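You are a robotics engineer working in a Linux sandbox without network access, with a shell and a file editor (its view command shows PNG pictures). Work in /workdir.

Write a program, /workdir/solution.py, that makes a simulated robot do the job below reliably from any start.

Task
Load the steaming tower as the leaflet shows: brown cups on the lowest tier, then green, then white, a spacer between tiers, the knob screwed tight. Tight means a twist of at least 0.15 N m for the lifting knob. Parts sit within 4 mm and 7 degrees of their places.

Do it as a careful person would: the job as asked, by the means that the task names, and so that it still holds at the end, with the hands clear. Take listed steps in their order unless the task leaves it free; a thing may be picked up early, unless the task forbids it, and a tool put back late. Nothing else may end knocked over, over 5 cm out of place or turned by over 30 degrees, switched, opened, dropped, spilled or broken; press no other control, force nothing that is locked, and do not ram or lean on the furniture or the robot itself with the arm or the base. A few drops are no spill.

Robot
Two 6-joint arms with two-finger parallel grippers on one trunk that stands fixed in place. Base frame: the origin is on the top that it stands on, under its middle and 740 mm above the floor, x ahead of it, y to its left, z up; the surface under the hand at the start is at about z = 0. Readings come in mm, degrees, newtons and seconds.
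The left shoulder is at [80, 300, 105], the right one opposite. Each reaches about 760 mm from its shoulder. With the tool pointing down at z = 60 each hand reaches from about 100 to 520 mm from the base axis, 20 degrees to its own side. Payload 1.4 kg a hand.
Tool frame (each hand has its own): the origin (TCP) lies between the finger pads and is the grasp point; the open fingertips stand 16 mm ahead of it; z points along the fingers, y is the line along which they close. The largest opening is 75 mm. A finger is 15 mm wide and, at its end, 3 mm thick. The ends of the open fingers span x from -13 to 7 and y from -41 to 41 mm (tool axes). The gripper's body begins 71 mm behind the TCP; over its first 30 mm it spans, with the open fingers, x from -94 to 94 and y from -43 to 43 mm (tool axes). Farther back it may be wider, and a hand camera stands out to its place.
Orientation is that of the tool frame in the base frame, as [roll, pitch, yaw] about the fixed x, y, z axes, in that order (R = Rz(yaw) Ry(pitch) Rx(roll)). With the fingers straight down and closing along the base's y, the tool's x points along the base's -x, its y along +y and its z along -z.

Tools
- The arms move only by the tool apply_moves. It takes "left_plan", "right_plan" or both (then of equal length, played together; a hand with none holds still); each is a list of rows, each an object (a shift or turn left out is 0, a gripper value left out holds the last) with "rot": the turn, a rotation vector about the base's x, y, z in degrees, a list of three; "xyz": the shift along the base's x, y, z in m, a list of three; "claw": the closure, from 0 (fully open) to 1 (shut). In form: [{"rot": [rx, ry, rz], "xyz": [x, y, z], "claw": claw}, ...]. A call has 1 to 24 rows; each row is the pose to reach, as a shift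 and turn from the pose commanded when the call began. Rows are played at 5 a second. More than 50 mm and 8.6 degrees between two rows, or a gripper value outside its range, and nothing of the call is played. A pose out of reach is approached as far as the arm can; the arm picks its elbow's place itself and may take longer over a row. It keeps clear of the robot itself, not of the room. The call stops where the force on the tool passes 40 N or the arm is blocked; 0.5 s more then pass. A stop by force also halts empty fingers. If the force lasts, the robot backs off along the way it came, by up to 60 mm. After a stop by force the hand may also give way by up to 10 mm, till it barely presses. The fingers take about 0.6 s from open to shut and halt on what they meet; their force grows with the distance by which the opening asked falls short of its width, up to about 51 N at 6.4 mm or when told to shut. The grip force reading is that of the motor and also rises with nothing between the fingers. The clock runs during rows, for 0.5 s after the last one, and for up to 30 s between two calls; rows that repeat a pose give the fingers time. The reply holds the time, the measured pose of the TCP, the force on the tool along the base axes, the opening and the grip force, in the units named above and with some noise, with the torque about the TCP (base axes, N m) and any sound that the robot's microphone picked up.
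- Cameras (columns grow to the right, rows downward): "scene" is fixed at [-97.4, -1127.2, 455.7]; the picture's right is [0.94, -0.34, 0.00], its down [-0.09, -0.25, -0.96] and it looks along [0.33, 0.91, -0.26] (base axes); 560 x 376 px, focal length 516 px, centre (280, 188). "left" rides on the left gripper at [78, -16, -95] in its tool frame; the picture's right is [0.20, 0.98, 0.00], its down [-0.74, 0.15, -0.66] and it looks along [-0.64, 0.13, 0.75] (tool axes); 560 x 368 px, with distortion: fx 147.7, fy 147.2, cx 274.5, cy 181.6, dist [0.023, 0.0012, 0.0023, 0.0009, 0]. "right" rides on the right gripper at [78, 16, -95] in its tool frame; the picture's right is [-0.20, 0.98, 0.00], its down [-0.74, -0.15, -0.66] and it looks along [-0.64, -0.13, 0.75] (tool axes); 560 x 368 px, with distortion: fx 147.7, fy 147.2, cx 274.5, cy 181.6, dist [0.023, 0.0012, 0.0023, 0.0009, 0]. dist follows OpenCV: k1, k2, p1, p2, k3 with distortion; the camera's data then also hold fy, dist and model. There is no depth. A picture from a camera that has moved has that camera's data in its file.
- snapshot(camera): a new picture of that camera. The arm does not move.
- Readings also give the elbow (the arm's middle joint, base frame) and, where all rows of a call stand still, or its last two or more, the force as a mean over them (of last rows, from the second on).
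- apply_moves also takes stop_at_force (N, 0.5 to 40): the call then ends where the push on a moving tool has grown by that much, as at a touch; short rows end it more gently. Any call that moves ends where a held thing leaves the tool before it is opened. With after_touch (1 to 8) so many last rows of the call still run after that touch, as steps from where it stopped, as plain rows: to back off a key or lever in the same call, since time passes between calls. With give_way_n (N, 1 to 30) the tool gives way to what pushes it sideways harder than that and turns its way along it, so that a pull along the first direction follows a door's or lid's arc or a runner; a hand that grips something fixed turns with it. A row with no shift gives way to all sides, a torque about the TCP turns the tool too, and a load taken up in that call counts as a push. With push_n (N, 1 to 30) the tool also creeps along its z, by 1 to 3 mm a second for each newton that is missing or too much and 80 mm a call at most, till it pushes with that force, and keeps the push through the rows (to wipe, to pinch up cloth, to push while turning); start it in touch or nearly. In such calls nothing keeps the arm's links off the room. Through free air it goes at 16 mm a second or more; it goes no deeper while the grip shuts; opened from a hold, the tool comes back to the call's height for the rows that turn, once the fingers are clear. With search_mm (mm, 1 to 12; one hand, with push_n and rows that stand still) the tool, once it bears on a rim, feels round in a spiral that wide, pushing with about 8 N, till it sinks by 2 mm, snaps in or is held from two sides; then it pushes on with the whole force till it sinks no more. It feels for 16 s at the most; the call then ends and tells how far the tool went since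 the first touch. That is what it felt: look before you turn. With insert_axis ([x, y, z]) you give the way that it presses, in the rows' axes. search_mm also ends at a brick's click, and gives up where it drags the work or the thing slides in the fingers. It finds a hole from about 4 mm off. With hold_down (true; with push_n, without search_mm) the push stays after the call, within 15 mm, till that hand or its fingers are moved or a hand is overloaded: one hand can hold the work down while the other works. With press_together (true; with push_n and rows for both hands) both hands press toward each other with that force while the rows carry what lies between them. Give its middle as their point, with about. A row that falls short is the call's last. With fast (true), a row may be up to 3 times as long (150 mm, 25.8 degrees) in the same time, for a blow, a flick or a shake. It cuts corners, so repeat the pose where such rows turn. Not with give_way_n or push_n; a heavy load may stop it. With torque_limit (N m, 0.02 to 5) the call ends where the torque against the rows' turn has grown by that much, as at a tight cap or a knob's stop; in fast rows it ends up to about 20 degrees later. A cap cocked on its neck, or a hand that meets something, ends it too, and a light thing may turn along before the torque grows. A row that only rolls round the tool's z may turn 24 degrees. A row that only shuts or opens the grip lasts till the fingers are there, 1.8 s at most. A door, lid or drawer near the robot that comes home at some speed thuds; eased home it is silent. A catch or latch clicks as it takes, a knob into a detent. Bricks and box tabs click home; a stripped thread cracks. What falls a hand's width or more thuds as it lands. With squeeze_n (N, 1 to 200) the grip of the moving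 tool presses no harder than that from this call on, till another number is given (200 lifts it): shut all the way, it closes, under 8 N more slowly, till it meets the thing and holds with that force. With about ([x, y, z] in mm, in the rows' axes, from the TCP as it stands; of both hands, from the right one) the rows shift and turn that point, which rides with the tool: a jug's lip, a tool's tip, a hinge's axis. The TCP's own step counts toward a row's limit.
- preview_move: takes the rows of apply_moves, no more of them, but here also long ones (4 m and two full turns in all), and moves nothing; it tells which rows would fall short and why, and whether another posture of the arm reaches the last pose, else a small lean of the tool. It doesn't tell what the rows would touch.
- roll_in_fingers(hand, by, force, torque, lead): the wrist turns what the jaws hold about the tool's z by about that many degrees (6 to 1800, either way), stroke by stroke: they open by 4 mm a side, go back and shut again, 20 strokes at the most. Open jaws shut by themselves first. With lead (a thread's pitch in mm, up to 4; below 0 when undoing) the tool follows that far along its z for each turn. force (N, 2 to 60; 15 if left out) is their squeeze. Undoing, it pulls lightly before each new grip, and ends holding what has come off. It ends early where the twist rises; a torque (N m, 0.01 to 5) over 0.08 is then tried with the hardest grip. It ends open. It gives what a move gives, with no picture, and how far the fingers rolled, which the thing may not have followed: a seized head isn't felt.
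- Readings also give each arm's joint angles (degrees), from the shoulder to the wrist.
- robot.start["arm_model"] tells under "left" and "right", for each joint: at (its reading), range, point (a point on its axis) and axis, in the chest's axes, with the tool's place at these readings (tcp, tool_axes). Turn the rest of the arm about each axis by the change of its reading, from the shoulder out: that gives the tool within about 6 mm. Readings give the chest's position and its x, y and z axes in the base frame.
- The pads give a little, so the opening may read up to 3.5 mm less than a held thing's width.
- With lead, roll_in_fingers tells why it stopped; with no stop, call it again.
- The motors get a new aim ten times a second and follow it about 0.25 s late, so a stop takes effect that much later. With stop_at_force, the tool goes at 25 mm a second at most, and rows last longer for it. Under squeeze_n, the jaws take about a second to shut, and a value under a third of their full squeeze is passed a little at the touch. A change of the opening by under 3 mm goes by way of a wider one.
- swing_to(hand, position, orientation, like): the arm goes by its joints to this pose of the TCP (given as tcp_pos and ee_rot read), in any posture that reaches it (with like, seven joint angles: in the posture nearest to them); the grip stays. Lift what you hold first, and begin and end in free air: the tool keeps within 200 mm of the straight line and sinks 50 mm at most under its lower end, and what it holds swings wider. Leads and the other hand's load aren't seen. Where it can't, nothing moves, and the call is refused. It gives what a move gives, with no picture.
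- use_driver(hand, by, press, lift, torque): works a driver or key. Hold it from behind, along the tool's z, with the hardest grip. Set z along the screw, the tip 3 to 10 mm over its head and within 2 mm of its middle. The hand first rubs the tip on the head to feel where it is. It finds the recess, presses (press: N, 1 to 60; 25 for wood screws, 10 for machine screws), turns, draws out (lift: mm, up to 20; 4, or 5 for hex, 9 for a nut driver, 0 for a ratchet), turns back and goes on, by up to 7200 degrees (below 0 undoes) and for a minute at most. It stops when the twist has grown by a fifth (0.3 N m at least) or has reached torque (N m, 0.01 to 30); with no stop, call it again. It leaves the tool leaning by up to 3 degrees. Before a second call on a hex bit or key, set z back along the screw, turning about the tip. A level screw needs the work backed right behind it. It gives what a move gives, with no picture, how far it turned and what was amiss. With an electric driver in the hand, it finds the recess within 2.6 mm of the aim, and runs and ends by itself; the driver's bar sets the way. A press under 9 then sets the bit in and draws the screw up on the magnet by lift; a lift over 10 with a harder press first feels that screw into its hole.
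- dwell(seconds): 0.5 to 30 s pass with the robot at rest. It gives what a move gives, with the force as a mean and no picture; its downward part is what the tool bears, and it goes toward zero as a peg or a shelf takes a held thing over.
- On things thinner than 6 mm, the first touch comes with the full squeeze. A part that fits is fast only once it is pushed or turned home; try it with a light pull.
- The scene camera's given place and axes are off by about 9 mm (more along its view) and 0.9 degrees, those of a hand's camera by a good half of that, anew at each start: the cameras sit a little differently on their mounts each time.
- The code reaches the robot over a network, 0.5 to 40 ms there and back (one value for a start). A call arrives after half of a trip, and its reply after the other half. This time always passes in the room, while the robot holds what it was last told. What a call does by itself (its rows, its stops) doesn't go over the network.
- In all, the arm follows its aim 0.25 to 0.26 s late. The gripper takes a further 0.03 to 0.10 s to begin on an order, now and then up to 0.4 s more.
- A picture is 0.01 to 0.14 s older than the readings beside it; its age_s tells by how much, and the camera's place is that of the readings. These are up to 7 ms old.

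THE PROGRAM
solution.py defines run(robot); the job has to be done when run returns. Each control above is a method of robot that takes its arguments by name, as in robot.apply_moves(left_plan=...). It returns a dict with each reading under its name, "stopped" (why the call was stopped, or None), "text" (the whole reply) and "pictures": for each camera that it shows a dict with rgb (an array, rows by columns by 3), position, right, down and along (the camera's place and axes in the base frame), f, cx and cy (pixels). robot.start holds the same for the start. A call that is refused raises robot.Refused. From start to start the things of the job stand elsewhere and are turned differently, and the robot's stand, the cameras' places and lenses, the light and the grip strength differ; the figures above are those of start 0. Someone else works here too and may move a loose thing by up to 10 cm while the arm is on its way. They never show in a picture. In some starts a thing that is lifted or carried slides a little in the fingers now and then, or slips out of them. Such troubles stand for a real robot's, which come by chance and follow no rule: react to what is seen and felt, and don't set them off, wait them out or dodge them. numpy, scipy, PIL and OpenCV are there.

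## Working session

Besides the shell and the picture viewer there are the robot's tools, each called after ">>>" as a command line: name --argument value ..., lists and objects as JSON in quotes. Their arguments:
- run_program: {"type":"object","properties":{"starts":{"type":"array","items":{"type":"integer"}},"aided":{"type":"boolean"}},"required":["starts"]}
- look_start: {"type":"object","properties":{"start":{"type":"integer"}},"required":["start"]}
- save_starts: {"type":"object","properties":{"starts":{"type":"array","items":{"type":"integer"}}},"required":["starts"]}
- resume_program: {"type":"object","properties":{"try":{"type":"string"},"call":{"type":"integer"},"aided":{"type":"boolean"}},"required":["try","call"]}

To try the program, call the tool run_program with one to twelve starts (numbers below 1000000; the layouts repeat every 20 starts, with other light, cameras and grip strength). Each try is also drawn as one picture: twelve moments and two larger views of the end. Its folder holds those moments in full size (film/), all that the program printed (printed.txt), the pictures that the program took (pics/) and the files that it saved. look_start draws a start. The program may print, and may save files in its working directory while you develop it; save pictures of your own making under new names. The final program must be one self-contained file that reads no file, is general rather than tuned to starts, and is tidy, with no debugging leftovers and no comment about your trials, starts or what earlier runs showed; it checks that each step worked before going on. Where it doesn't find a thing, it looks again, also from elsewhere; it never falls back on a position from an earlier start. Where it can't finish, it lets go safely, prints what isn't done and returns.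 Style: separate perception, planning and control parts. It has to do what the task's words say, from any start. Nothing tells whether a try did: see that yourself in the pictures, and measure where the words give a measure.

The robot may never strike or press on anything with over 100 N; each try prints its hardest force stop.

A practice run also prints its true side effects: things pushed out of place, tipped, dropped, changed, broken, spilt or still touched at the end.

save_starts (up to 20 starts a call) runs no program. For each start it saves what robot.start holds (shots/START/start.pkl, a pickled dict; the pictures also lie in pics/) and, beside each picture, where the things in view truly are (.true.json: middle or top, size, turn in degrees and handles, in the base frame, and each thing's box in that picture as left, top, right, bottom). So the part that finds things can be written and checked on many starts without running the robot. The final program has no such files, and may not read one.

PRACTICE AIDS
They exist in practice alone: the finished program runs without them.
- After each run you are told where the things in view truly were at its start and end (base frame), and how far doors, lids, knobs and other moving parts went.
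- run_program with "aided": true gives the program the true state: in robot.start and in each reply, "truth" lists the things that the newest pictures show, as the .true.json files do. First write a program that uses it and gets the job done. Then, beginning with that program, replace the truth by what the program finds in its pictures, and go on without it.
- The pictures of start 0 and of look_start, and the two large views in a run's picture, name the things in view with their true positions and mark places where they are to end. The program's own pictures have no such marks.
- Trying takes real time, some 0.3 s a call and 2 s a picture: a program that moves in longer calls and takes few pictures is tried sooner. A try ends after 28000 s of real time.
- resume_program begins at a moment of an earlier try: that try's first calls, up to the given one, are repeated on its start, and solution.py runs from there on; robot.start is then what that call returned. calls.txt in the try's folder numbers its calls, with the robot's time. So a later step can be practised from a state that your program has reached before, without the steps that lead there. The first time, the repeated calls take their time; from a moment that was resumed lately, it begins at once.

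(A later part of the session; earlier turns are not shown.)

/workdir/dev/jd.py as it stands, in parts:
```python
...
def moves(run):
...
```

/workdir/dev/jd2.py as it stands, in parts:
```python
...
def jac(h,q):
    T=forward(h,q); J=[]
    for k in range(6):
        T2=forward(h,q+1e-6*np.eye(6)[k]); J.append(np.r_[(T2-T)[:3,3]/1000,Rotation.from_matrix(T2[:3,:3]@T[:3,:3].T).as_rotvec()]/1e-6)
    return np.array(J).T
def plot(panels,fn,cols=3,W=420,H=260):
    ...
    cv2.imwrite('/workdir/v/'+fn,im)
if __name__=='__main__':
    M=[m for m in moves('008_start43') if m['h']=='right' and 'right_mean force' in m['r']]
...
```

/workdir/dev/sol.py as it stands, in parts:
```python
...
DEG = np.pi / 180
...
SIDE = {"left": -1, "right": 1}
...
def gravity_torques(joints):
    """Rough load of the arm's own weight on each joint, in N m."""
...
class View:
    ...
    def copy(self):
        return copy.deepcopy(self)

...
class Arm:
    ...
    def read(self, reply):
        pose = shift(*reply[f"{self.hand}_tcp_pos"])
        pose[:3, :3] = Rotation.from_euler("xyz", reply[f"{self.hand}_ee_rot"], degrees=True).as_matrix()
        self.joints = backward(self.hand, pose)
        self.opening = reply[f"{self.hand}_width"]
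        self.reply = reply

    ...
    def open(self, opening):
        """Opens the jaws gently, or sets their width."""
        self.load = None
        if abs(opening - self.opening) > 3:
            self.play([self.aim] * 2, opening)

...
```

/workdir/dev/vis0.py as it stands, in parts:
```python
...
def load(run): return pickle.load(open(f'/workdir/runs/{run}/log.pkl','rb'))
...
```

View /workdir/v/jd.png

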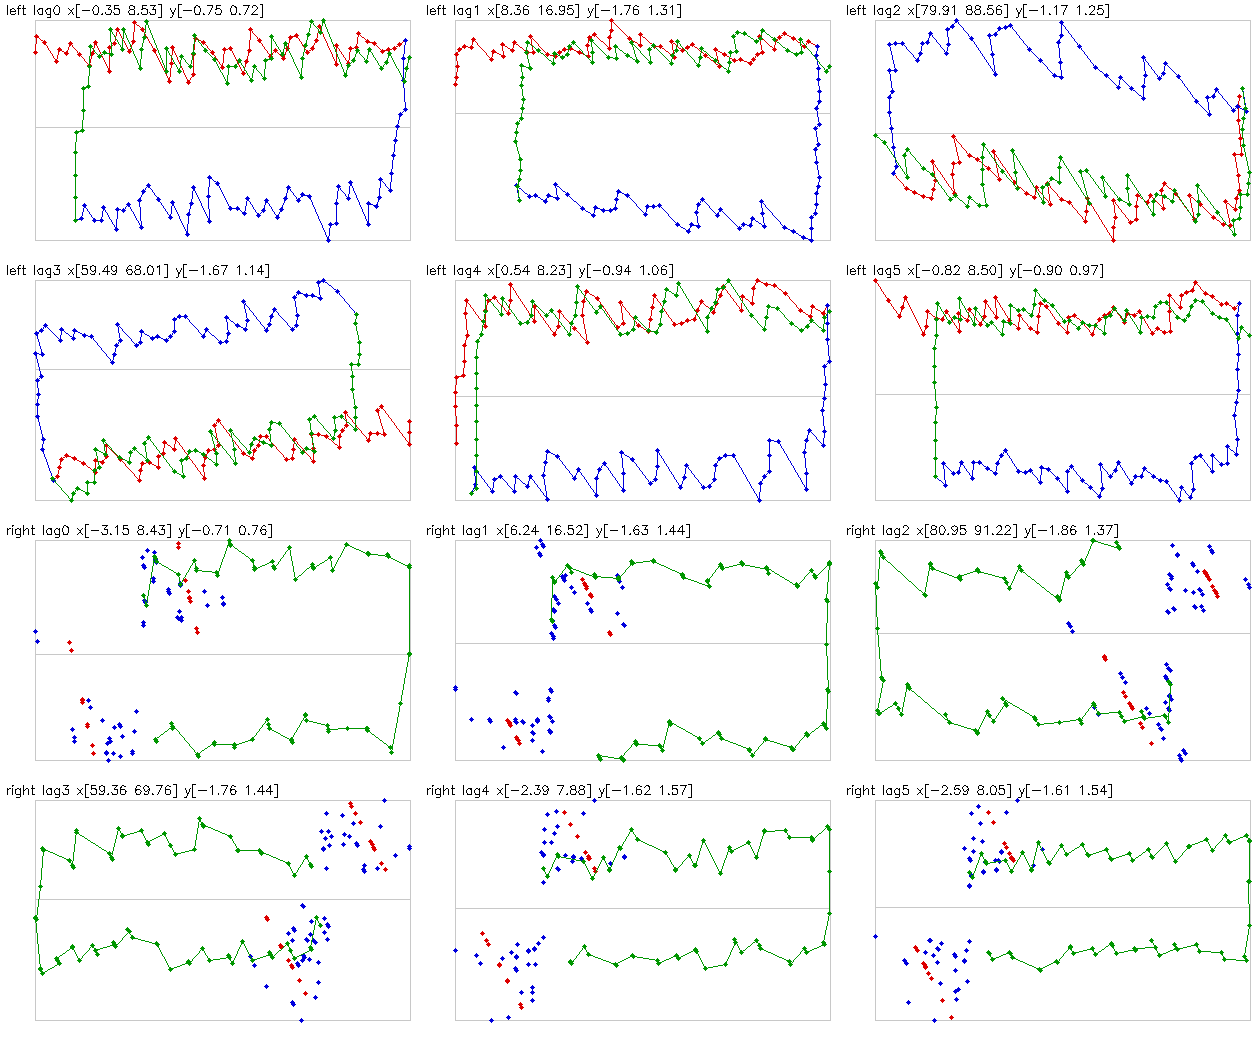

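```bash
cd /workdir/dev; cat dv.py; cat vis0.py | head -40; cat > lk.py <<'E'
import pickle,sys,numpy as np,cv2
from sol import *
from vis0 import mont
np.set_printoptions(precision=2,suppress=True,linewidth=220)
def looks(run):
    f=open(f'/workdir/runs/{run}/looks.pkl','rb'); out=[]
    while 1:
        try: out.append(pickle.load(f))
        except Exception as e: return out
def sheet(ims,cols,fn,scale=1):
    ims=[cv2.resize(i,None,fx=scale,fy=scale,interpolation=cv2.INTER_CUBIC) for i in ims]
    while len(ims)%cols: ims.append(ims[0]*0)
    cv2.imwrite('/workdir/v/'+fn,np.vstack([np.hstack(ims[k:k+cols]) for k in range(0,len(ims),cols)])[...,::-1])
def lab(im,t):
    im=np.ascontiguousarray(im).copy(); cv2.putText(im,str(t),(4,14),0,0.45,(255,255,0)); return im
if __name__=='__main__':
    L={l['n']:l for l in looks(sys.argv[1])}
    sheet([lab(L[int(n)]['shot'].rgb,n) for n in sys.argv[2:]],min(3,len(sys.argv)-2),'lk.png')
E
python lk.py 008_start43 207 222 224 226 232 246
```

```text
from sol import *
import pickle,vis0,lib0,fit0
from vis0 import mont
np.set_printoptions(precision=2,suppress=True,linewidth=220)
NAME={'bean cake cup':'brown cup','pandan cake cup':'green cup','shrimp cake cup':'white cup','tier spacer':'spacer','cup tier':'tier','tower base':'base','lifting knob':'knob'}
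def views():
    out=pickle.load(open('t1.pkl','rb')); res=pickle.load(open('t4.pkl','rb'))
    for run,(M,shots,w,parts,po) in res.items():
        log=vis0.load(run); V=[];n=0;A=[];B=[]
        for h in SIDE:
            m=fit0.handmask(log,h); S=[e for e in log if e['kind']=='snap' and e['cam']==h]
            tb=np.median([table_colour(e['pics'][h]['rgb']) for e in S],0)
            for e in S:
                sh=shots[n]; p=e['pics'][h]; v=View(p['rgb'],Lens(p),tb,M[h].camera(sh.joints,sh.lag)@twist(w[n]),m); n+=1
                v.truth=[(NAME[t['name']],np.array(t['centre'][:2]),t['yaw']*DEG) for t in e['truth'] if t['name'] in NAME]; v.tag=e['tag']; v.h=h; v.rgb=p['rgb']; v.shot=sh; V.append(v)
                for s in sh.sightings:
                    if s.kind=='white cup': continue
                    x=(v.camera@s.pose)[:2,3]; t=min([t[1] for t in v.truth],key=lambda t:norm(t-x))
                    if norm(t-x)<35: A.append(x);B.append(t)
        A=np.c_[A,np.zeros(len(A))];B=np.array(B)
        r=least_squares(lambda x:(carry(upright(x,0,x[2]),A)[:,:2]-B).ravel(),np.zeros(3),loss='soft_l1'); T=upright(r.x,0,r.x[2])
        pass
        yield run,M,V,(r.x,np.percentile(abs(r.fun),[50,90]))
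def u8(a,g=150): return np.clip(a*g,0,255).astype(np.uint8)
import pickle,numpy as np,cv2
def load(run): return pickle.load(open(f'/workdir/runs/{run}/log.pkl','rb'))
def cam(p): return np.array(p['position']),np.array([p['right'],p['down'],p['along']]).T
def projc(p,X):
    x=X[...,0]/X[...,2];y=X[...,1]/X[...,2]; k1,k2,p1,p2,k3=p.get('dist',np.zeros(5)); r=x*x+y*y; g=1+r*(k1+r*(k2+r*k3))
    return np.stack([p['f']*(x*g+2*p1*x*y+p2*(r+2*x*x))+p['cx'],p.get('fy',p['f'])*(y*g+p1*(r+2*y*y)+2*p2*x*y)+p['cy']],-1)
def lookat(p,T,size,n=400,pose=None):
    c,R=pose or cam(p); z=T-c; d=np.linalg.norm(z); z=z/d; x=np.cross(z,[0,0,1]); x/=np.linalg.norm(x); y=np.cross(z,x)
    g=np.linspace(-size/2,size/2,n); X=T+g[None,:,None]*x+g[:,None,None]*y
    uv=projc(p,(X-c)@R).astype(np.float32)
    return cv2.remap(p['rgb'],uv[...,0],uv[...,1],cv2.INTER_CUBIC)
def mont(ims,cols,out):
    h=max(i.shape[0] for i in ims);w=max(i.shape[1] for i in ims); rows=(len(ims)+cols-1)//cols
    M=np.zeros((rows*h,cols*w,3),np.uint8)
    for k,i in enumerate(ims): M[k//cols*h:k//cols*h+i.shape[0],k%cols*w:k%cols*w+i.shape[1]]=i
    cv2.imwrite(out,M[...,::-1])
def top(p,T,size,n=400,pose=None):
    c,R=pose or cam(p)
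    g=np.linspace(-size/2,size/2,n); X=T+g[None,:,None]*np.array([1,0,0])+g[:,None,None]*np.array([0,-1,0])
    uv=projc(p,(X-c)@R).astype(np.float32)
    return cv2.remap(p['rgb'],uv[...,0],uv[...,1],cv2.INTER_CUBIC)
```

View /workdir/v/lk.png

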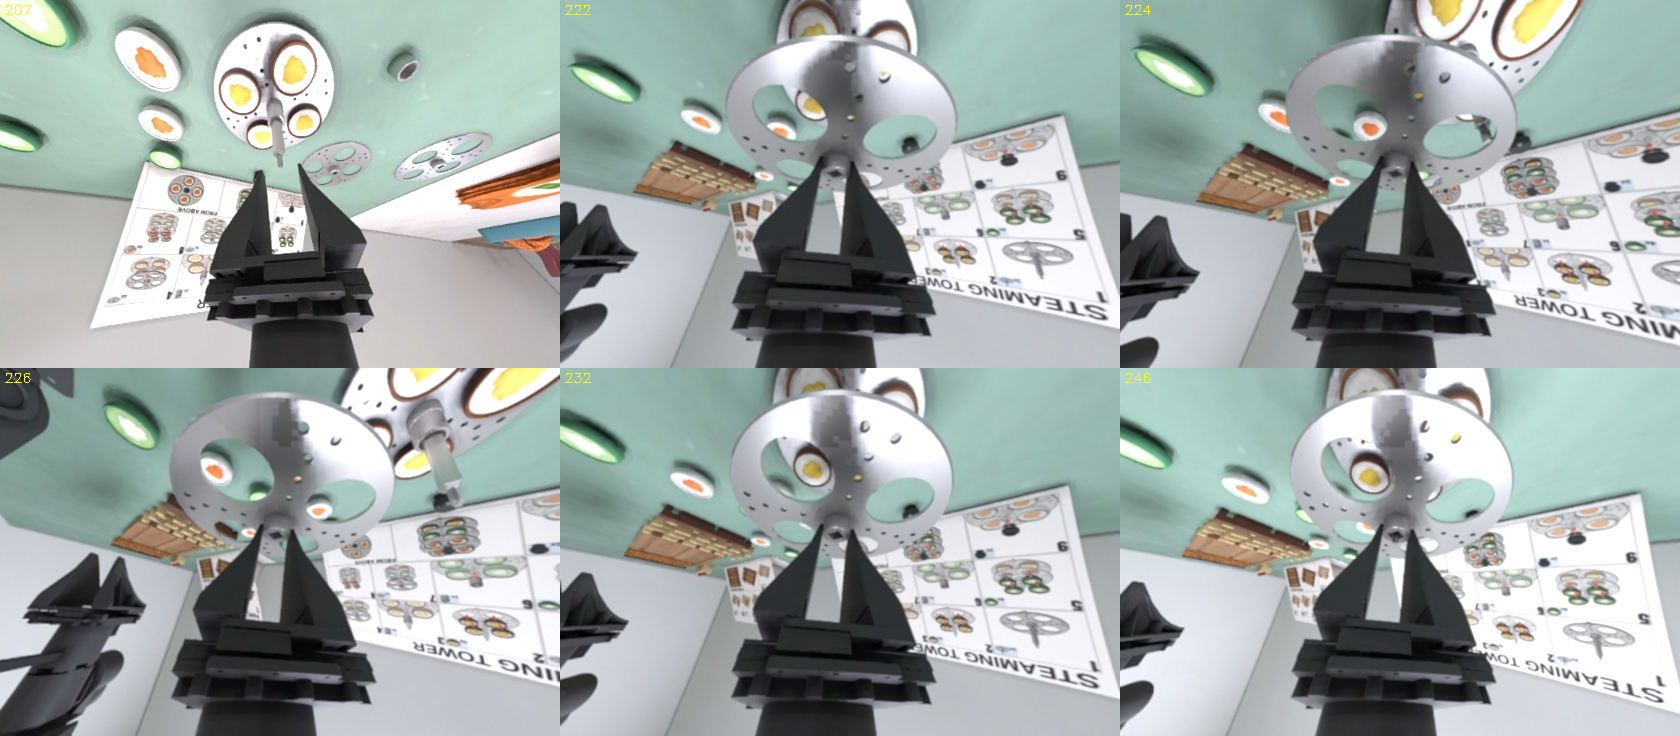

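```bash
cd /workdir/dev; cat > jd4.py <<'E'
from jd import *
K=np.repeat([80.,10.],3)
D=[]
for run in ('007_start41','007_start42','007_start43','008_start41','008_start43'):
  for h in SIDE:
    S=[]
    for m in moves(run):
        if m['h']!=h or m['r']['stopped'] or (run=='008_start43' and m['n']>212): continue
        lag=m['aims'][-1]-m['q1']; mv=m['q1']-m['q0']; way=np.sign(mv); ok=(abs(mv)>0.12*DEG)&((lag*way>0)|(len(m['aims'])<6))
        S.append((lag,way,ok,gravity_torques(m['q1']),abs(mv).max(),mv,m['q1']))
    if len(S)>12: D.append((run,h,[np.array(x) for x in zip(*S)]))
for run,h,(lag,way,ok,tau,far,mv,q) in D:
    half=(np.repeat([.56,.1],3)+.15*abs(tau))/K; r=[]
    for j in range(6):
        s=ok[:,j]; A=np.c_[np.ones(s.sum())*DEG,(way*half)[s,j]]; x=np.linalg.lstsq(A,lag[s,j],rcond=None)[0]; r.append([*x,np.std(A@x-lag[s,j])/DEG])
    r=np.array(r).T; print(run,h,len(lag),'c',r[0],'scale',r[1],'sd',r[2])
for g in (0,.15,.3,.5,.7,1):
    E=[[] for _ in range(6)]
    for run,h,(lag,way,ok,tau,far,mv,q) in D:
        half=(np.repeat([.56,.1],3)+.15*abs(tau))/K; b=np.zeros(6)
        for k in range(len(lag)):
            e=lag[k]-b-way[k]*half[k]
            for j in np.flatnonzero(ok[k]):
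                if far[k]<10*DEG: E[j].append(e[j]/DEG)
            b+=g*e*ok[k]
    print(g,np.array([np.sqrt(np.mean(np.square(e))) for e in E]),[len(e) for e in E])
E
python jd4.py
```

```text
Traceback (most recent call last):
  File "/workdir/dev/jd4.py", line 7, in <module>
    for m in moves(run):
             ~~~~~^^^^^
  File "/workdir/dev/jd.py", line 12, in moves
    C=calls(run); cmd={h:pose(C[0][2],h) for h in SIDE}; q={h:backward(h,cmd[h]) for h in SIDE}; out=[]
  File "/workdir/dev/jd.py", line 5, in calls
    f=open(f'/workdir/runs/{run}/calls.pkl','rb'); out=[]
FileNotFoundError: [Errno 2] No such file or directory: '/workdir/runs/007_start41/calls.pkl'
```

```bash
cd /workdir/dev; sed -i "s/'007_start41','007_start42','007_start43',//" jd4.py; python jd4.py; du -sh ../runs; df -h /workdir | tail -1
```

```text
008_start41 left 14 c [-0.00 -0.15  0.05 -0.06 -0.11  0.04] scale [ 1.43  0.96  1.04  0.79  0.97  1.29] sd [ 0.12  0.22  0.25  0.18  0.19  0.20]
008_start41 right 40 c [ 0.02 -0.08 -0.10 -0.05  0.04  0.10] scale [ 0.79  0.83  1.02  0.91  0.97  0.83] sd [ 0.11  0.39  0.38  0.36  0.15  0.44]
008_start43 left 17 c [-0.08 -0.07 -0.10  0.01 -0.01 -0.00] scale [ 0.93  0.80  0.74  0.70  0.90  0.98] sd [ 0.17  0.27  0.28  0.23  0.20  0.20]
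008_start43 right 125 c [ 0.06 -0.15 -0.23  0.08  0.05  0.03] scale [ 0.92  0.96  0.96  0.79  0.84  0.98] sd [ 0.13  0.31  0.43  0.30  0.24  0.19]
0 [ 0.14  0.47  0.49  0.39  0.13  0.39] [88, 48, 91, 66, 3, 22]
0.15 [ 0.12  0.46  0.43  0.39  0.13  0.38] [88, 48, 91, 66, 3, 22]
0.3 [ 0.13  0.46  0.43  0.40  0.12  0.36] [88, 48, 91, 66, 3, 22]
0.5 [ 0.14  0.48  0.45  0.42  0.11  0.37] [88, 48, 91, 66, 3, 22]
0.7 [ 0.15  0.50  0.48  0.44  0.12  0.39] [88, 48, 91, 66, 3, 22]
1 [ 0.18  0.56  0.57  0.50  0.13  0.45] [88, 48, 91, 66, 3, 22]
813M	../runs
/dev/vda        252G  2.4G   79G   3% /
```

```bash
cd /workdir/dev; cat >> jd4.py <<'E'
for run,h,(lag,way,ok,tau,far,mv,q) in D[1::2]:
    half=(np.repeat([.56,.1],3)+.15*abs(tau))/K*0.92; e=lag-way*half; s=ok[:,1:4].all(1)
    print(np.corrcoef(e[s][:,1:4].T))
    for k in np.flatnonzero((abs(e)*ok>0.65*DEG).any(1)): print(k,'mv',mv[k]/DEG,'e',np.where(ok[k],e[k],0)/DEG,'lag',lag[k]/DEG)
E
python jd4.py | tail -n +11
```

```text
[[ 1.00 -0.15 -0.00]
 [-0.15  1.00 -0.51]
 [-0.00 -0.51  1.00]]
4 mv [ 24.16  25.93 -32.78  -0.64   0.62 -64.75] e [ 0.10  0.12 -0.86  0.42  0.24 -0.11] lag [ 0.46  1.25 -1.66 -0.29  0.77 -0.64]
15 mv [ 37.49  37.83 -22.09 -11.00  -1.57  -4.71] e [-0.13  0.05 -0.75  0.00 -0.06 -0.36] lag [ 0.24  1.27 -1.54  0.79 -0.59 -0.89]
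19 mv [-0.32 -0.47 -7.67  9.44  0.02 -0.01] e [ 0.11 -0.47 -0.87  0.38  0.00  0.00] lag [-0.26 -1.70 -1.67  0.98 -0.50 -0.10]
28 mv [-0.34  0.35 -0.53  0.19 -0.10 -0.04] e [ 0.18 -0.23 -0.06 -1.47  0.00  0.00] lag [-0.19  0.88 -0.85 -0.92  0.48  0.39]
30 mv [ 0.29 -1.49 -4.59  6.48  0.02  0.09] e [ 0.00  0.08 -0.65  0.25  0.00  0.00] lag [ 0.37 -1.02 -1.45  0.82  0.47  0.36]
31 mv [-0.04  0.05 -0.19  0.34  0.02 -0.14] e [ 0.00  0.00 -0.47 -0.09  0.00  1.03] lag [ 0.42 -1.07 -1.26  0.47  0.45  0.51]
33 mv [-0.30 -1.19  7.62 -6.43  0.00  0.10] e [ 0.03  1.31  0.05 -0.29  0.00  0.00] lag [-0.34 -0.11  0.86 -0.87  0.35  0.57]
35 mv [-0.33  1.23 -0.06  0.10 -0.01  0.08] e [ 0.03 -0.92  0.00  0.00  0.00  0.00] lag [-0.34  0.51  1.30 -0.88  0.38  0.48]
36 mv [ 0.27 -0.37  0.59 -0.44 -0.03 -0.13] e [-0.05  0.09  0.04  0.12  0.00  1.14] lag [ 0.32 -1.33  0.84 -0.44  0.42  0.61]
37 mv [-0.29 -0.39  3.33 -3.16 -0.03  0.11] e [ 0.04 -0.35  0.78 -0.56  0.00  0.00] lag [-0.33 -1.77  1.58 -1.13  0.26  0.50]
[[ 1.00 -0.40  0.15]
 [-0.40  1.00 -0.51]
 [ 0.15 -0.51  1.00]]
7 mv [-30.03   0.52  -1.29   0.86  -0.09  -0.52] e [-0.02 -0.56  0.75 -0.35  0.00  0.08] lag [-0.39  0.58 -0.05  0.36 -0.52 -0.45]
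22 mv [ 52.32  19.01 -51.37  20.20  -0.93  -0.63] e [ 0.19 -0.20 -0.72  0.00  0.47  0.08] lag [ 0.56  1.00 -1.52 -0.31 -0.06 -0.45]
26 mv [ 0.32  0.10 -1.16  0.16  0.03  0.02] e [-0.16  0.00  0.52 -1.05  0.00  0.00] lag [ 0.21 -1.57 -0.29 -0.48 -0.47 -0.52]
32 mv [ 0.33 -0.06 -0.15  0.11  0.01  0.03] e [-0.13  0.00  0.73  0.00  0.00  0.00] lag [ 0.24 -0.97 -0.08 -0.34 -0.46  0.70]
33 mv [ 0.02 -0.10  0.13 -0.13  0.01  0.12] e [ 0.00  0.00 -1.01  0.35  0.00  0.06] lag [ 0.22 -0.87 -0.21 -0.21 -0.47  0.58]
43 mv [-0.33 -0.93 -7.34  9.17  0.05 -0.03] e [ 0.06 -0.47 -0.72  0.46  0.00  0.00] lag [-0.31 -1.65 -1.52  0.99  0.39 -0.47]
44 mv [ 45.90   1.12 -28.65  14.75  -0.68   0.46] e [ 0.14  0.11 -0.97 -0.66  0.45  0.31] lag [ 0.51  1.31 -1.77  0.09 -0.08  0.83]
46 mv [ 0.10  0.37 -0.20  0.74 -0.06  0.00] e [ 0.00  0.14 -0.80  0.22  0.00  0.00] lag [ 0.52  1.42 -1.61  0.78 -0.46  0.13]
52 mv [-0.43 -0.05 -5.91  7.06  0.05 -0.03] e [ 0.05  0.00 -0.88  0.39  0.00  0.00] lag [-0.32 -1.30 -1.68  0.94 -0.50  0.10]
62 mv [ -9.06  26.98 -50.74  20.77   0.80  57.13] e [-0.01  0.00 -0.81  0.00 -0.18  0.34] lag [-0.38  1.01 -1.62 -0.31  0.34  0.87]
77 mv [-0.33 -0.73 -0.28 -0.23  0.08 -0.43] e [ 0.14 -0.70 -0.03 -0.06  0.00  0.12] lag [-0.23 -2.10 -0.84 -0.60 -0.17 -0.41]
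79 mv [-0.34  0.14  3.70 -3.68  0.16 -0.04] e [ 0.18 -1.66  0.01  0.02 -0.14  0.00] lag [-0.19 -0.26  0.82 -0.52  0.39 -0.57]
80 mv [ 0.35  0.04 -0.14  0.10 -0.00 -0.05] e [ 0.12  0.00  1.81  0.00  0.00  0.00] lag [ 0.48 -0.89  1.01 -0.62  0.39 -0.51]
83 mv [ 0.02  0.07 -0.15  0.08  0.00  0.02] e [ 0.00  0.00  1.02  0.00  0.00  0.00] lag [ 0.48 -0.89  0.21 -0.43  0.46 -0.53]
84 mv [ -0.35   1.31 -12.77  11.55  -0.03  -0.04] e [ 0.07 -0.10 -0.79  0.42  0.00  0.00] lag [-0.30  1.30 -1.59  0.96  0.49 -0.48]
98 mv [  9.87  33.16 -53.28   4.80   2.49  70.20] e [ 0.13  0.32 -1.13  0.63  0.27  0.23] lag [ 0.50  1.74 -1.96  1.45  0.79  0.76]
103 mv [ 0.40 -0.05  4.41 -3.86 -0.11  0.00] e [-0.01  0.00 -1.23  0.84  0.00  0.00] lag [ 0.35  1.23 -0.39  0.03 -0.38  0.26]
105 mv [ 0.32  0.09 -1.30  0.51 -0.01 -0.08] e [-0.02  0.00 -1.15  0.38  0.00  0.00] lag [ 0.34  1.42 -1.99  1.20 -0.38  0.30]
106 mv [ 0.03  0.10 -0.36  0.46  0.11  0.03] e [ 0.00  0.00 -0.79 -0.07  0.00  0.00] lag [ 0.31  1.32 -1.63  0.74 -0.48  0.27]
107 mv [ -0.43   1.12 -12.63  10.81  -0.10  -0.03] e [ 0.09  0.12 -0.85  0.50  0.00  0.00] lag [-0.28  1.53 -1.69  1.33 -0.39  0.53]
111 mv [ 0.37 -0.11  1.84 -1.03  0.02  0.06] e [ 0.09  0.00 -0.80  0.49  0.00  0.00] lag [ 0.46 -0.87  0.03 -0.31  0.31 -0.39]
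113 mv [ 0.33  0.00 -0.17 -0.03  0.01  0.03] e [ 0.10  0.00 -0.97  0.00  0.00  0.00] lag [ 0.47 -1.10 -1.80  0.67  0.31 -0.38]
118 mv [-0.34 -0.23  1.85 -2.12  0.02  0.05] e [ 0.14 -0.65  0.10 -0.04  0.00  0.00] lag [-0.23 -1.68  0.93 -0.84  0.43 -0.41]
119 mv [ 0.34 -1.04  2.54 -2.60 -0.01 -0.06] e [ 0.07 -0.31 -0.25  0.77  0.00  0.00] lag [ 0.44 -1.33  0.59 -0.05  0.44 -0.35]
120 mv [-0.29  0.00  1.94 -1.74  0.00  0.01] e [ 0.12  0.00 -0.25  0.84  0.00  0.00] lag [-0.24  0.90  0.59  0.02  0.44 -0.36]
```

```bash
cd /workdir/dev; sed -i 's/>0.12\*DEG/>0.25*DEG/; s/far\[k\]<10\*DEG/far[k]<3*DEG/' jd4.py; python - <<'E'
s=open('jd4.py').read(); s=s[:s.index('for run,h,(lag,way,ok,tau,far,mv,q) in D[1::2]')]
s+='''
from jd2 import plot
P=[]
for run,h,(lag,way,ok,tau,far,mv,q) in D[1::2]:
    half=(np.repeat([.56,.1],3)+.15*abs(tau))/K*0.92; e=(lag-way*half)/DEG
    for j in range(4):
        s=ok[:,j]; R=[]
        for n in np.arange(2,200,0.25):
            A=np.c_[np.ones(s.sum()),np.sin(n*q[s,j]),np.cos(n*q[s,j])]; x=np.linalg.lstsq(A,e[s,j],rcond=None)[0]; R.append((np.std(A@x-e[s,j]),n))
        print(run,j,s.sum(),np.std(e[s,j]).round(2),min(R))
        if j: P.append(('e%d'%j,[(q[s&(way[:,j]*w>0),j]/DEG,e[s&(way[:,j]*w>0),j]) for w in (1,-1)]))
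plot(P,'jd.png')
'''
open('jd4.py','w').write(s)
E
python jd4.py
```

```text
008_start41 left 14 c [-0.00 -0.17  0.05 -0.02 -0.11  0.02] scale [ 1.43  0.97  1.04  0.86  0.96  1.45] sd [ 0.12  0.24  0.25  0.15  0.20  0.13]
008_start41 right 40 c [ 0.02 -0.08 -0.07 -0.00  0.06 -0.08] scale [ 0.79  0.82  1.03  0.99  0.95  1.15] sd [ 0.11  0.39  0.37  0.22  0.15  0.18]
008_start43 left 17 c [-0.08 -0.04 -0.10  0.01  0.11  0.00] scale [ 0.92  0.78  0.74  0.70  0.67  0.95] sd [ 0.17  0.27  0.28  0.23  0.17  0.21]
008_start43 right 125 c [ 0.06 -0.16 -0.27  0.08  0.07  0.04] scale [ 0.93  1.01  1.01  0.80  0.72  1.06] sd [ 0.13  0.22  0.35  0.29  0.24  0.17]
0 [ 0.14  0.43  0.40  0.39   nan  0.16] [58, 17, 41, 23, 0, 10]
0.15 [ 0.13  0.39  0.30  0.39   nan  0.15] [58, 17, 41, 23, 0, 10]
0.3 [ 0.13  0.42  0.30  0.40   nan  0.16] [58, 17, 41, 23, 0, 10]
0.5 [ 0.14  0.47  0.31  0.40   nan  0.18] [58, 17, 41, 23, 0, 10]
0.7 [ 0.15  0.55  0.33  0.41   nan  0.21] [58, 17, 41, 23, 0, 10]
1 [ 0.18  0.71  0.38  0.43   nan  0.28] [58, 17, 41, 23, 0, 10]
008_start41 0 33 0.12 (np.float64(0.09763256780655147), np.float64(34.0))
008_start41 1 24 0.41 (np.float64(0.31978088487506956), np.float64(176.5))
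008_start41 2 27 0.38 (np.float64(0.2847082434402854), np.float64(130.0))
008_start41 3 23 0.23 (np.float64(0.15411499731626507), np.float64(190.5))
008_start43 0 98 0.13 (np.float64(0.1146151097219237), np.float64(157.5))
008_start43 1 53 0.24 (np.float64(0.21588974706901573), np.float64(133.25))
008_start43 2 87 0.36 (np.float64(0.3260403651010453), np.float64(145.0))
008_start43 3 69 0.3 (np.float64(0.27747236960962707), np.float64(132.75))
numpy/_core/fromnumeric.py:3860: RuntimeWarning: Mean of empty slice.
  return _methods._mean(a, axis=axis, dtype=dtype,
numpy/_core/_methods.py:144: RuntimeWarning: invalid value encountered in scalar divide
  ret = ret.dtype.type(ret / rcount)
```

```bash
cd /workdir/dev; cat > jd3.py <<'E'
from jd2 import *
import glob
L=pickle.load(open(sorted(glob.glob('/workdir/runs/*/ramp.pkl'))[-1],'rb')); P=[]
h='left'
a=np.array([l[h][0] for l in L]); q=np.array([l[h][1] for l in L]); d=np.diff(q,axis=0)[np.r_[10:59,140:179]]*[1,1,-1,-1,1,1]
print(np.corrcoef(d.T)); print((d[:24]/DEG).T)
ja=np.array([l[h][2][h+'_joint angles'] for l in L]); print(np.diff(ja,axis=0)[10:34].T)
h='right'
a=np.array([l[h][0] for l in L]); q=np.array([l[h][1] for l in L]); print(((a-q)[:24]/DEG).T)
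print(((a-q)[92::3]/DEG).T)
E
python jd3.py
```

```text
[[ 1.00 -0.12 -0.12  0.32  0.73  0.62]
 [-0.12  1.00  0.85 -0.46 -0.20 -0.17]
 [-0.12  0.85  1.00 -0.53 -0.13 -0.10]
 [ 0.32 -0.46 -0.53  1.00  0.29  0.10]
 [ 0.73 -0.20 -0.13  0.29  1.00  0.67]
 [ 0.62 -0.17 -0.10  0.10  0.67  1.00]]
[[ 0.34 -0.00  0.12  0.06  0.30  0.09  0.02  0.19  0.29  0.36  0.03  0.04  0.38  0.10  0.02  0.04  0.18  0.21  0.25  0.03  0.14  0.32  0.07  0.08]
 [-0.02  0.23  0.04  0.30  0.14 -0.07  0.40  0.18  0.10  0.11  0.13  0.21  0.21 -0.01  0.04  0.11  0.35 -0.01  0.05  0.00  0.41  0.25 -0.00  0.32]
 [-0.12  0.16  0.23  0.30  0.25 -0.12  0.43  0.27  0.07 -0.05  0.29  0.07  0.23  0.03  0.00  0.12  0.39 -0.04  0.04  0.01  0.60  0.02  0.03  0.36]
 [ 0.08  0.07  0.00  0.30  0.18  0.14 -0.03 -0.01  0.43  0.03  0.03  0.14  0.45  0.14  0.04  0.09  0.05  0.20  0.57  0.08 -0.10  0.09  0.14  0.06]
 [ 0.39 -0.00  0.07  0.12  0.29  0.03  0.01  0.49  0.01  0.40  0.08  0.01  0.31  0.27 -0.09  0.02  0.06  0.21  0.42  0.12 -0.05  0.36  0.20  0.03]
 [ 0.32 -0.00  0.21  0.05  0.28  0.08  0.02  0.28 -0.01  0.35  0.22  0.04  0.26  0.19  0.02  0.04  0.17  0.29  0.22  0.03  0.13  0.21  0.25  0.07]]
[[-0.30  0.00 -0.10 -0.10 -0.30 -0.10  0.00 -0.20 -0.30 -0.30 -0.10  0.00 -0.40 -0.10  0.00 -0.10 -0.20 -0.10 -0.30  0.00 -0.20 -0.30  0.00 -0.10]
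 [ 0.00  0.20  0.00  0.40  0.00  0.00  0.30  0.30  0.00  0.20  0.10  0.30  0.10  0.00  0.10  0.00  0.40  0.00  0.10  0.00  0.40  0.20  0.00  0.40]
 [ 0.00  0.00  0.00  0.00  0.00  0.00  0.00  0.00  0.00  0.00  0.00  0.00  0.00  0.00  0.00  0.00  0.00  0.00  0.00  0.00  0.00  0.00  0.00  0.00]
 [ 0.00 -0.10 -0.20 -0.40  0.00  0.00 -0.40 -0.30  0.00  0.00 -0.30 -0.20 -0.20  0.00  0.00  0.00 -0.40 -0.10  0.00 -0.10 -0.50 -0.10  0.00 -0.40]
 [ 0.00  0.00  0.00 -0.30 -0.40  0.00  0.00  0.00 -0.50  0.00  0.00 -0.10 -0.40 -0.20  0.00 -0.20  0.00 -0.20 -0.50 -0.10  0.00  0.00 -0.10  0.00]
 [-0.30 -0.10  0.00 -0.20 -0.30  0.00  0.00 -0.50  0.00 -0.40 -0.10  0.00 -0.30 -0.20  0.00 -0.10  0.00 -0.10 -0.40 -0.10 -0.10 -0.40 -0.10  0.00]
 [-0.30 -0.10 -0.20 -0.10 -0.20 -0.10 -0.10 -0.20  0.00 -0.30 -0.20 -0.10 -0.30 -0.10 -0.10 -0.10 -0.10 -0.20 -0.20 -0.10 -0.20 -0.20 -0.20 -0.10]]
[[ 0.38  0.37  0.35 -0.61 -0.47 -0.47  0.17  0.15  0.15 -0.66 -0.48 -0.48  0.49  0.42  0.42 -0.31 -0.33 -0.31  0.74  0.71  0.71  0.02  0.02  0.08]
 [ 0.68  0.67  0.65 -1.36 -1.09 -1.14  0.12  0.15  0.13 -1.34 -1.33 -1.31  0.89  0.83  0.81 -1.07 -1.11 -1.09  0.76  0.79  0.79 -1.39 -1.10 -1.08]
 [-1.03 -0.93 -0.88  0.91  0.86  0.89 -0.35 -0.38 -0.36  0.69  0.88  0.83 -1.63 -1.39 -1.33  0.54  0.60  0.58 -1.08 -1.11 -1.11  0.78  0.63  0.61]
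 [-1.37 -0.97 -1.00  1.24  0.51  0.42 -1.19 -0.69 -0.70  1.35  0.73  0.75 -0.67 -0.27 -0.30  1.11  0.79  0.79 -0.89 -0.70 -0.70  1.39  0.84  0.84]
 [ 0.80  0.54  0.53 -1.44 -0.82 -0.82  1.04  0.72  0.72 -1.40 -0.52 -0.52  1.38  0.74  0.71 -1.04 -0.83 -0.83  1.22  0.57  0.57 -1.06 -0.47 -0.36]
 [ 0.92  0.72  0.70 -1.33 -0.80 -0.80  0.72  0.70  0.70 -1.57 -0.81 -0.81  1.22  0.77  0.67 -0.94 -0.86 -0.84  1.36  0.85  0.85 -1.01 -0.61 -0.56]]
[[ 0.32  0.62  0.46  0.56  0.53  0.73  0.56  0.57  0.50  0.57  0.56  0.73  0.67  0.65  0.57  0.00 -0.33 -0.62 -0.50 -0.49 -0.48 -0.41 -0.58 -0.44 -0.57 -0.60 -0.59 -0.67 -0.48 -0.57]
 [ 0.33  0.84  1.05  0.93  0.89  1.12  1.14  0.91  0.87  1.04  1.10  1.05  0.80  0.91  1.10  0.58 -0.01 -0.64 -1.11 -1.26 -1.45 -1.33 -1.48 -1.25 -1.33 -1.11 -1.42 -1.36 -1.63 -1.59]
 [-0.76 -1.20 -1.23 -1.17 -1.04 -1.27 -1.31 -1.24 -1.03 -1.15 -1.43 -1.32 -0.75 -1.04 -1.14 -0.65  0.06  0.68  1.11  0.56  0.95  0.82  0.91  0.65  0.92  0.49  0.82  1.01  1.37  1.28]
 [-0.27 -0.74 -0.65 -0.81 -0.62 -0.85 -0.71 -0.92 -0.67 -0.47 -0.66 -0.67 -0.70 -0.93 -1.02 -0.30  0.19  0.73  0.48  0.97  0.61  0.91  0.83  0.64  0.72  1.08  0.71  0.69  0.34  0.51]
 [ 0.45  0.75  0.43  0.55  0.87  1.00  0.55  0.61  0.51  0.82  0.74  1.11  1.02  0.99  1.13  0.53 -0.08 -0.53 -0.58 -0.78 -0.46 -0.49 -0.81 -0.60 -0.69 -0.76 -0.68 -0.82 -0.55 -0.78]
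 [ 0.43  0.64  0.51  0.53  0.64  0.76  0.74  0.69  0.68  0.72  0.65  0.88  0.81  0.94  0.95  0.38 -0.25 -0.75 -0.64 -0.53 -0.58 -0.57 -0.59 -0.52 -0.58 -0.56 -0.78 -0.88 -0.63 -0.64]]
```

```bash
cd /workdir/dev; cat > jd3.py <<'E'
from jd2 import *
import glob
L=pickle.load(open(sorted(glob.glob('/workdir/runs/*/ramp.pkl'))[-1],'rb')); P=[]
def cart(h,q,e):
    r=jac(h,np.r_[0,q[1:]])@e; return np.r_[r[:3]*1000,r[3:]/DEG]
for h,SS in (('right',[np.s_[2:24:6],np.s_[5:24:6],np.s_[98:135:3],np.s_[146::3]]),('left',[np.s_[10:60],np.s_[80:120],np.s_[140:]])):
    a=np.array([l[h][0] for l in L]); q=np.array([l[h][1] for l in L])
    for s in SS:
        e=(a-q)[s]; e=e-e.mean(0); c=np.array([cart(h,x,y) for x,y in zip(q[s],e)]); print(h,'sd',c.std(0),'sd diff',np.diff(c,axis=0).std(0)/1.41)
        if len(c)>20 or s.start==98: P+= [('%s %d'%(h,k),[(np.arange(len(c)),c[:,k],1),(np.arange(len(c)),c[:,k+3]*3,1)]) for k in range(3)]
plot(P,'jd.png',H=180)
E
python jd3.py
```

```text
right sd [ 1.45  1.39  0.38  0.09  0.15  0.16] sd diff [ 1.86  1.27  0.45  0.11  0.15  0.17]
right sd [ 0.47  1.05  0.46  0.17  0.07  0.12] sd diff [ 0.65  0.82  0.41  0.21  0.03  0.10]
right sd [ 0.92  0.40  0.49  0.19  0.18  0.15] sd diff [ 0.99  0.36  0.56  0.14  0.20  0.07]
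right sd [ 0.54  0.34  0.89  0.11  0.14  0.07] sd diff [ 0.55  0.33  0.81  0.13  0.16  0.06]
left sd [ 0.76  0.40  0.75  0.11  0.14  0.11] sd diff [ 0.54  0.36  0.33  0.08  0.11  0.07]
left sd [ 0.63  0.36  0.49  0.11  0.14  0.08] sd diff [ 0.42  0.30  0.35  0.09  0.11  0.05]
left sd [ 0.89  0.45  0.62  0.12  0.16  0.07] sd diff [ 0.52  0.41  0.43  0.08  0.12  0.05]
```

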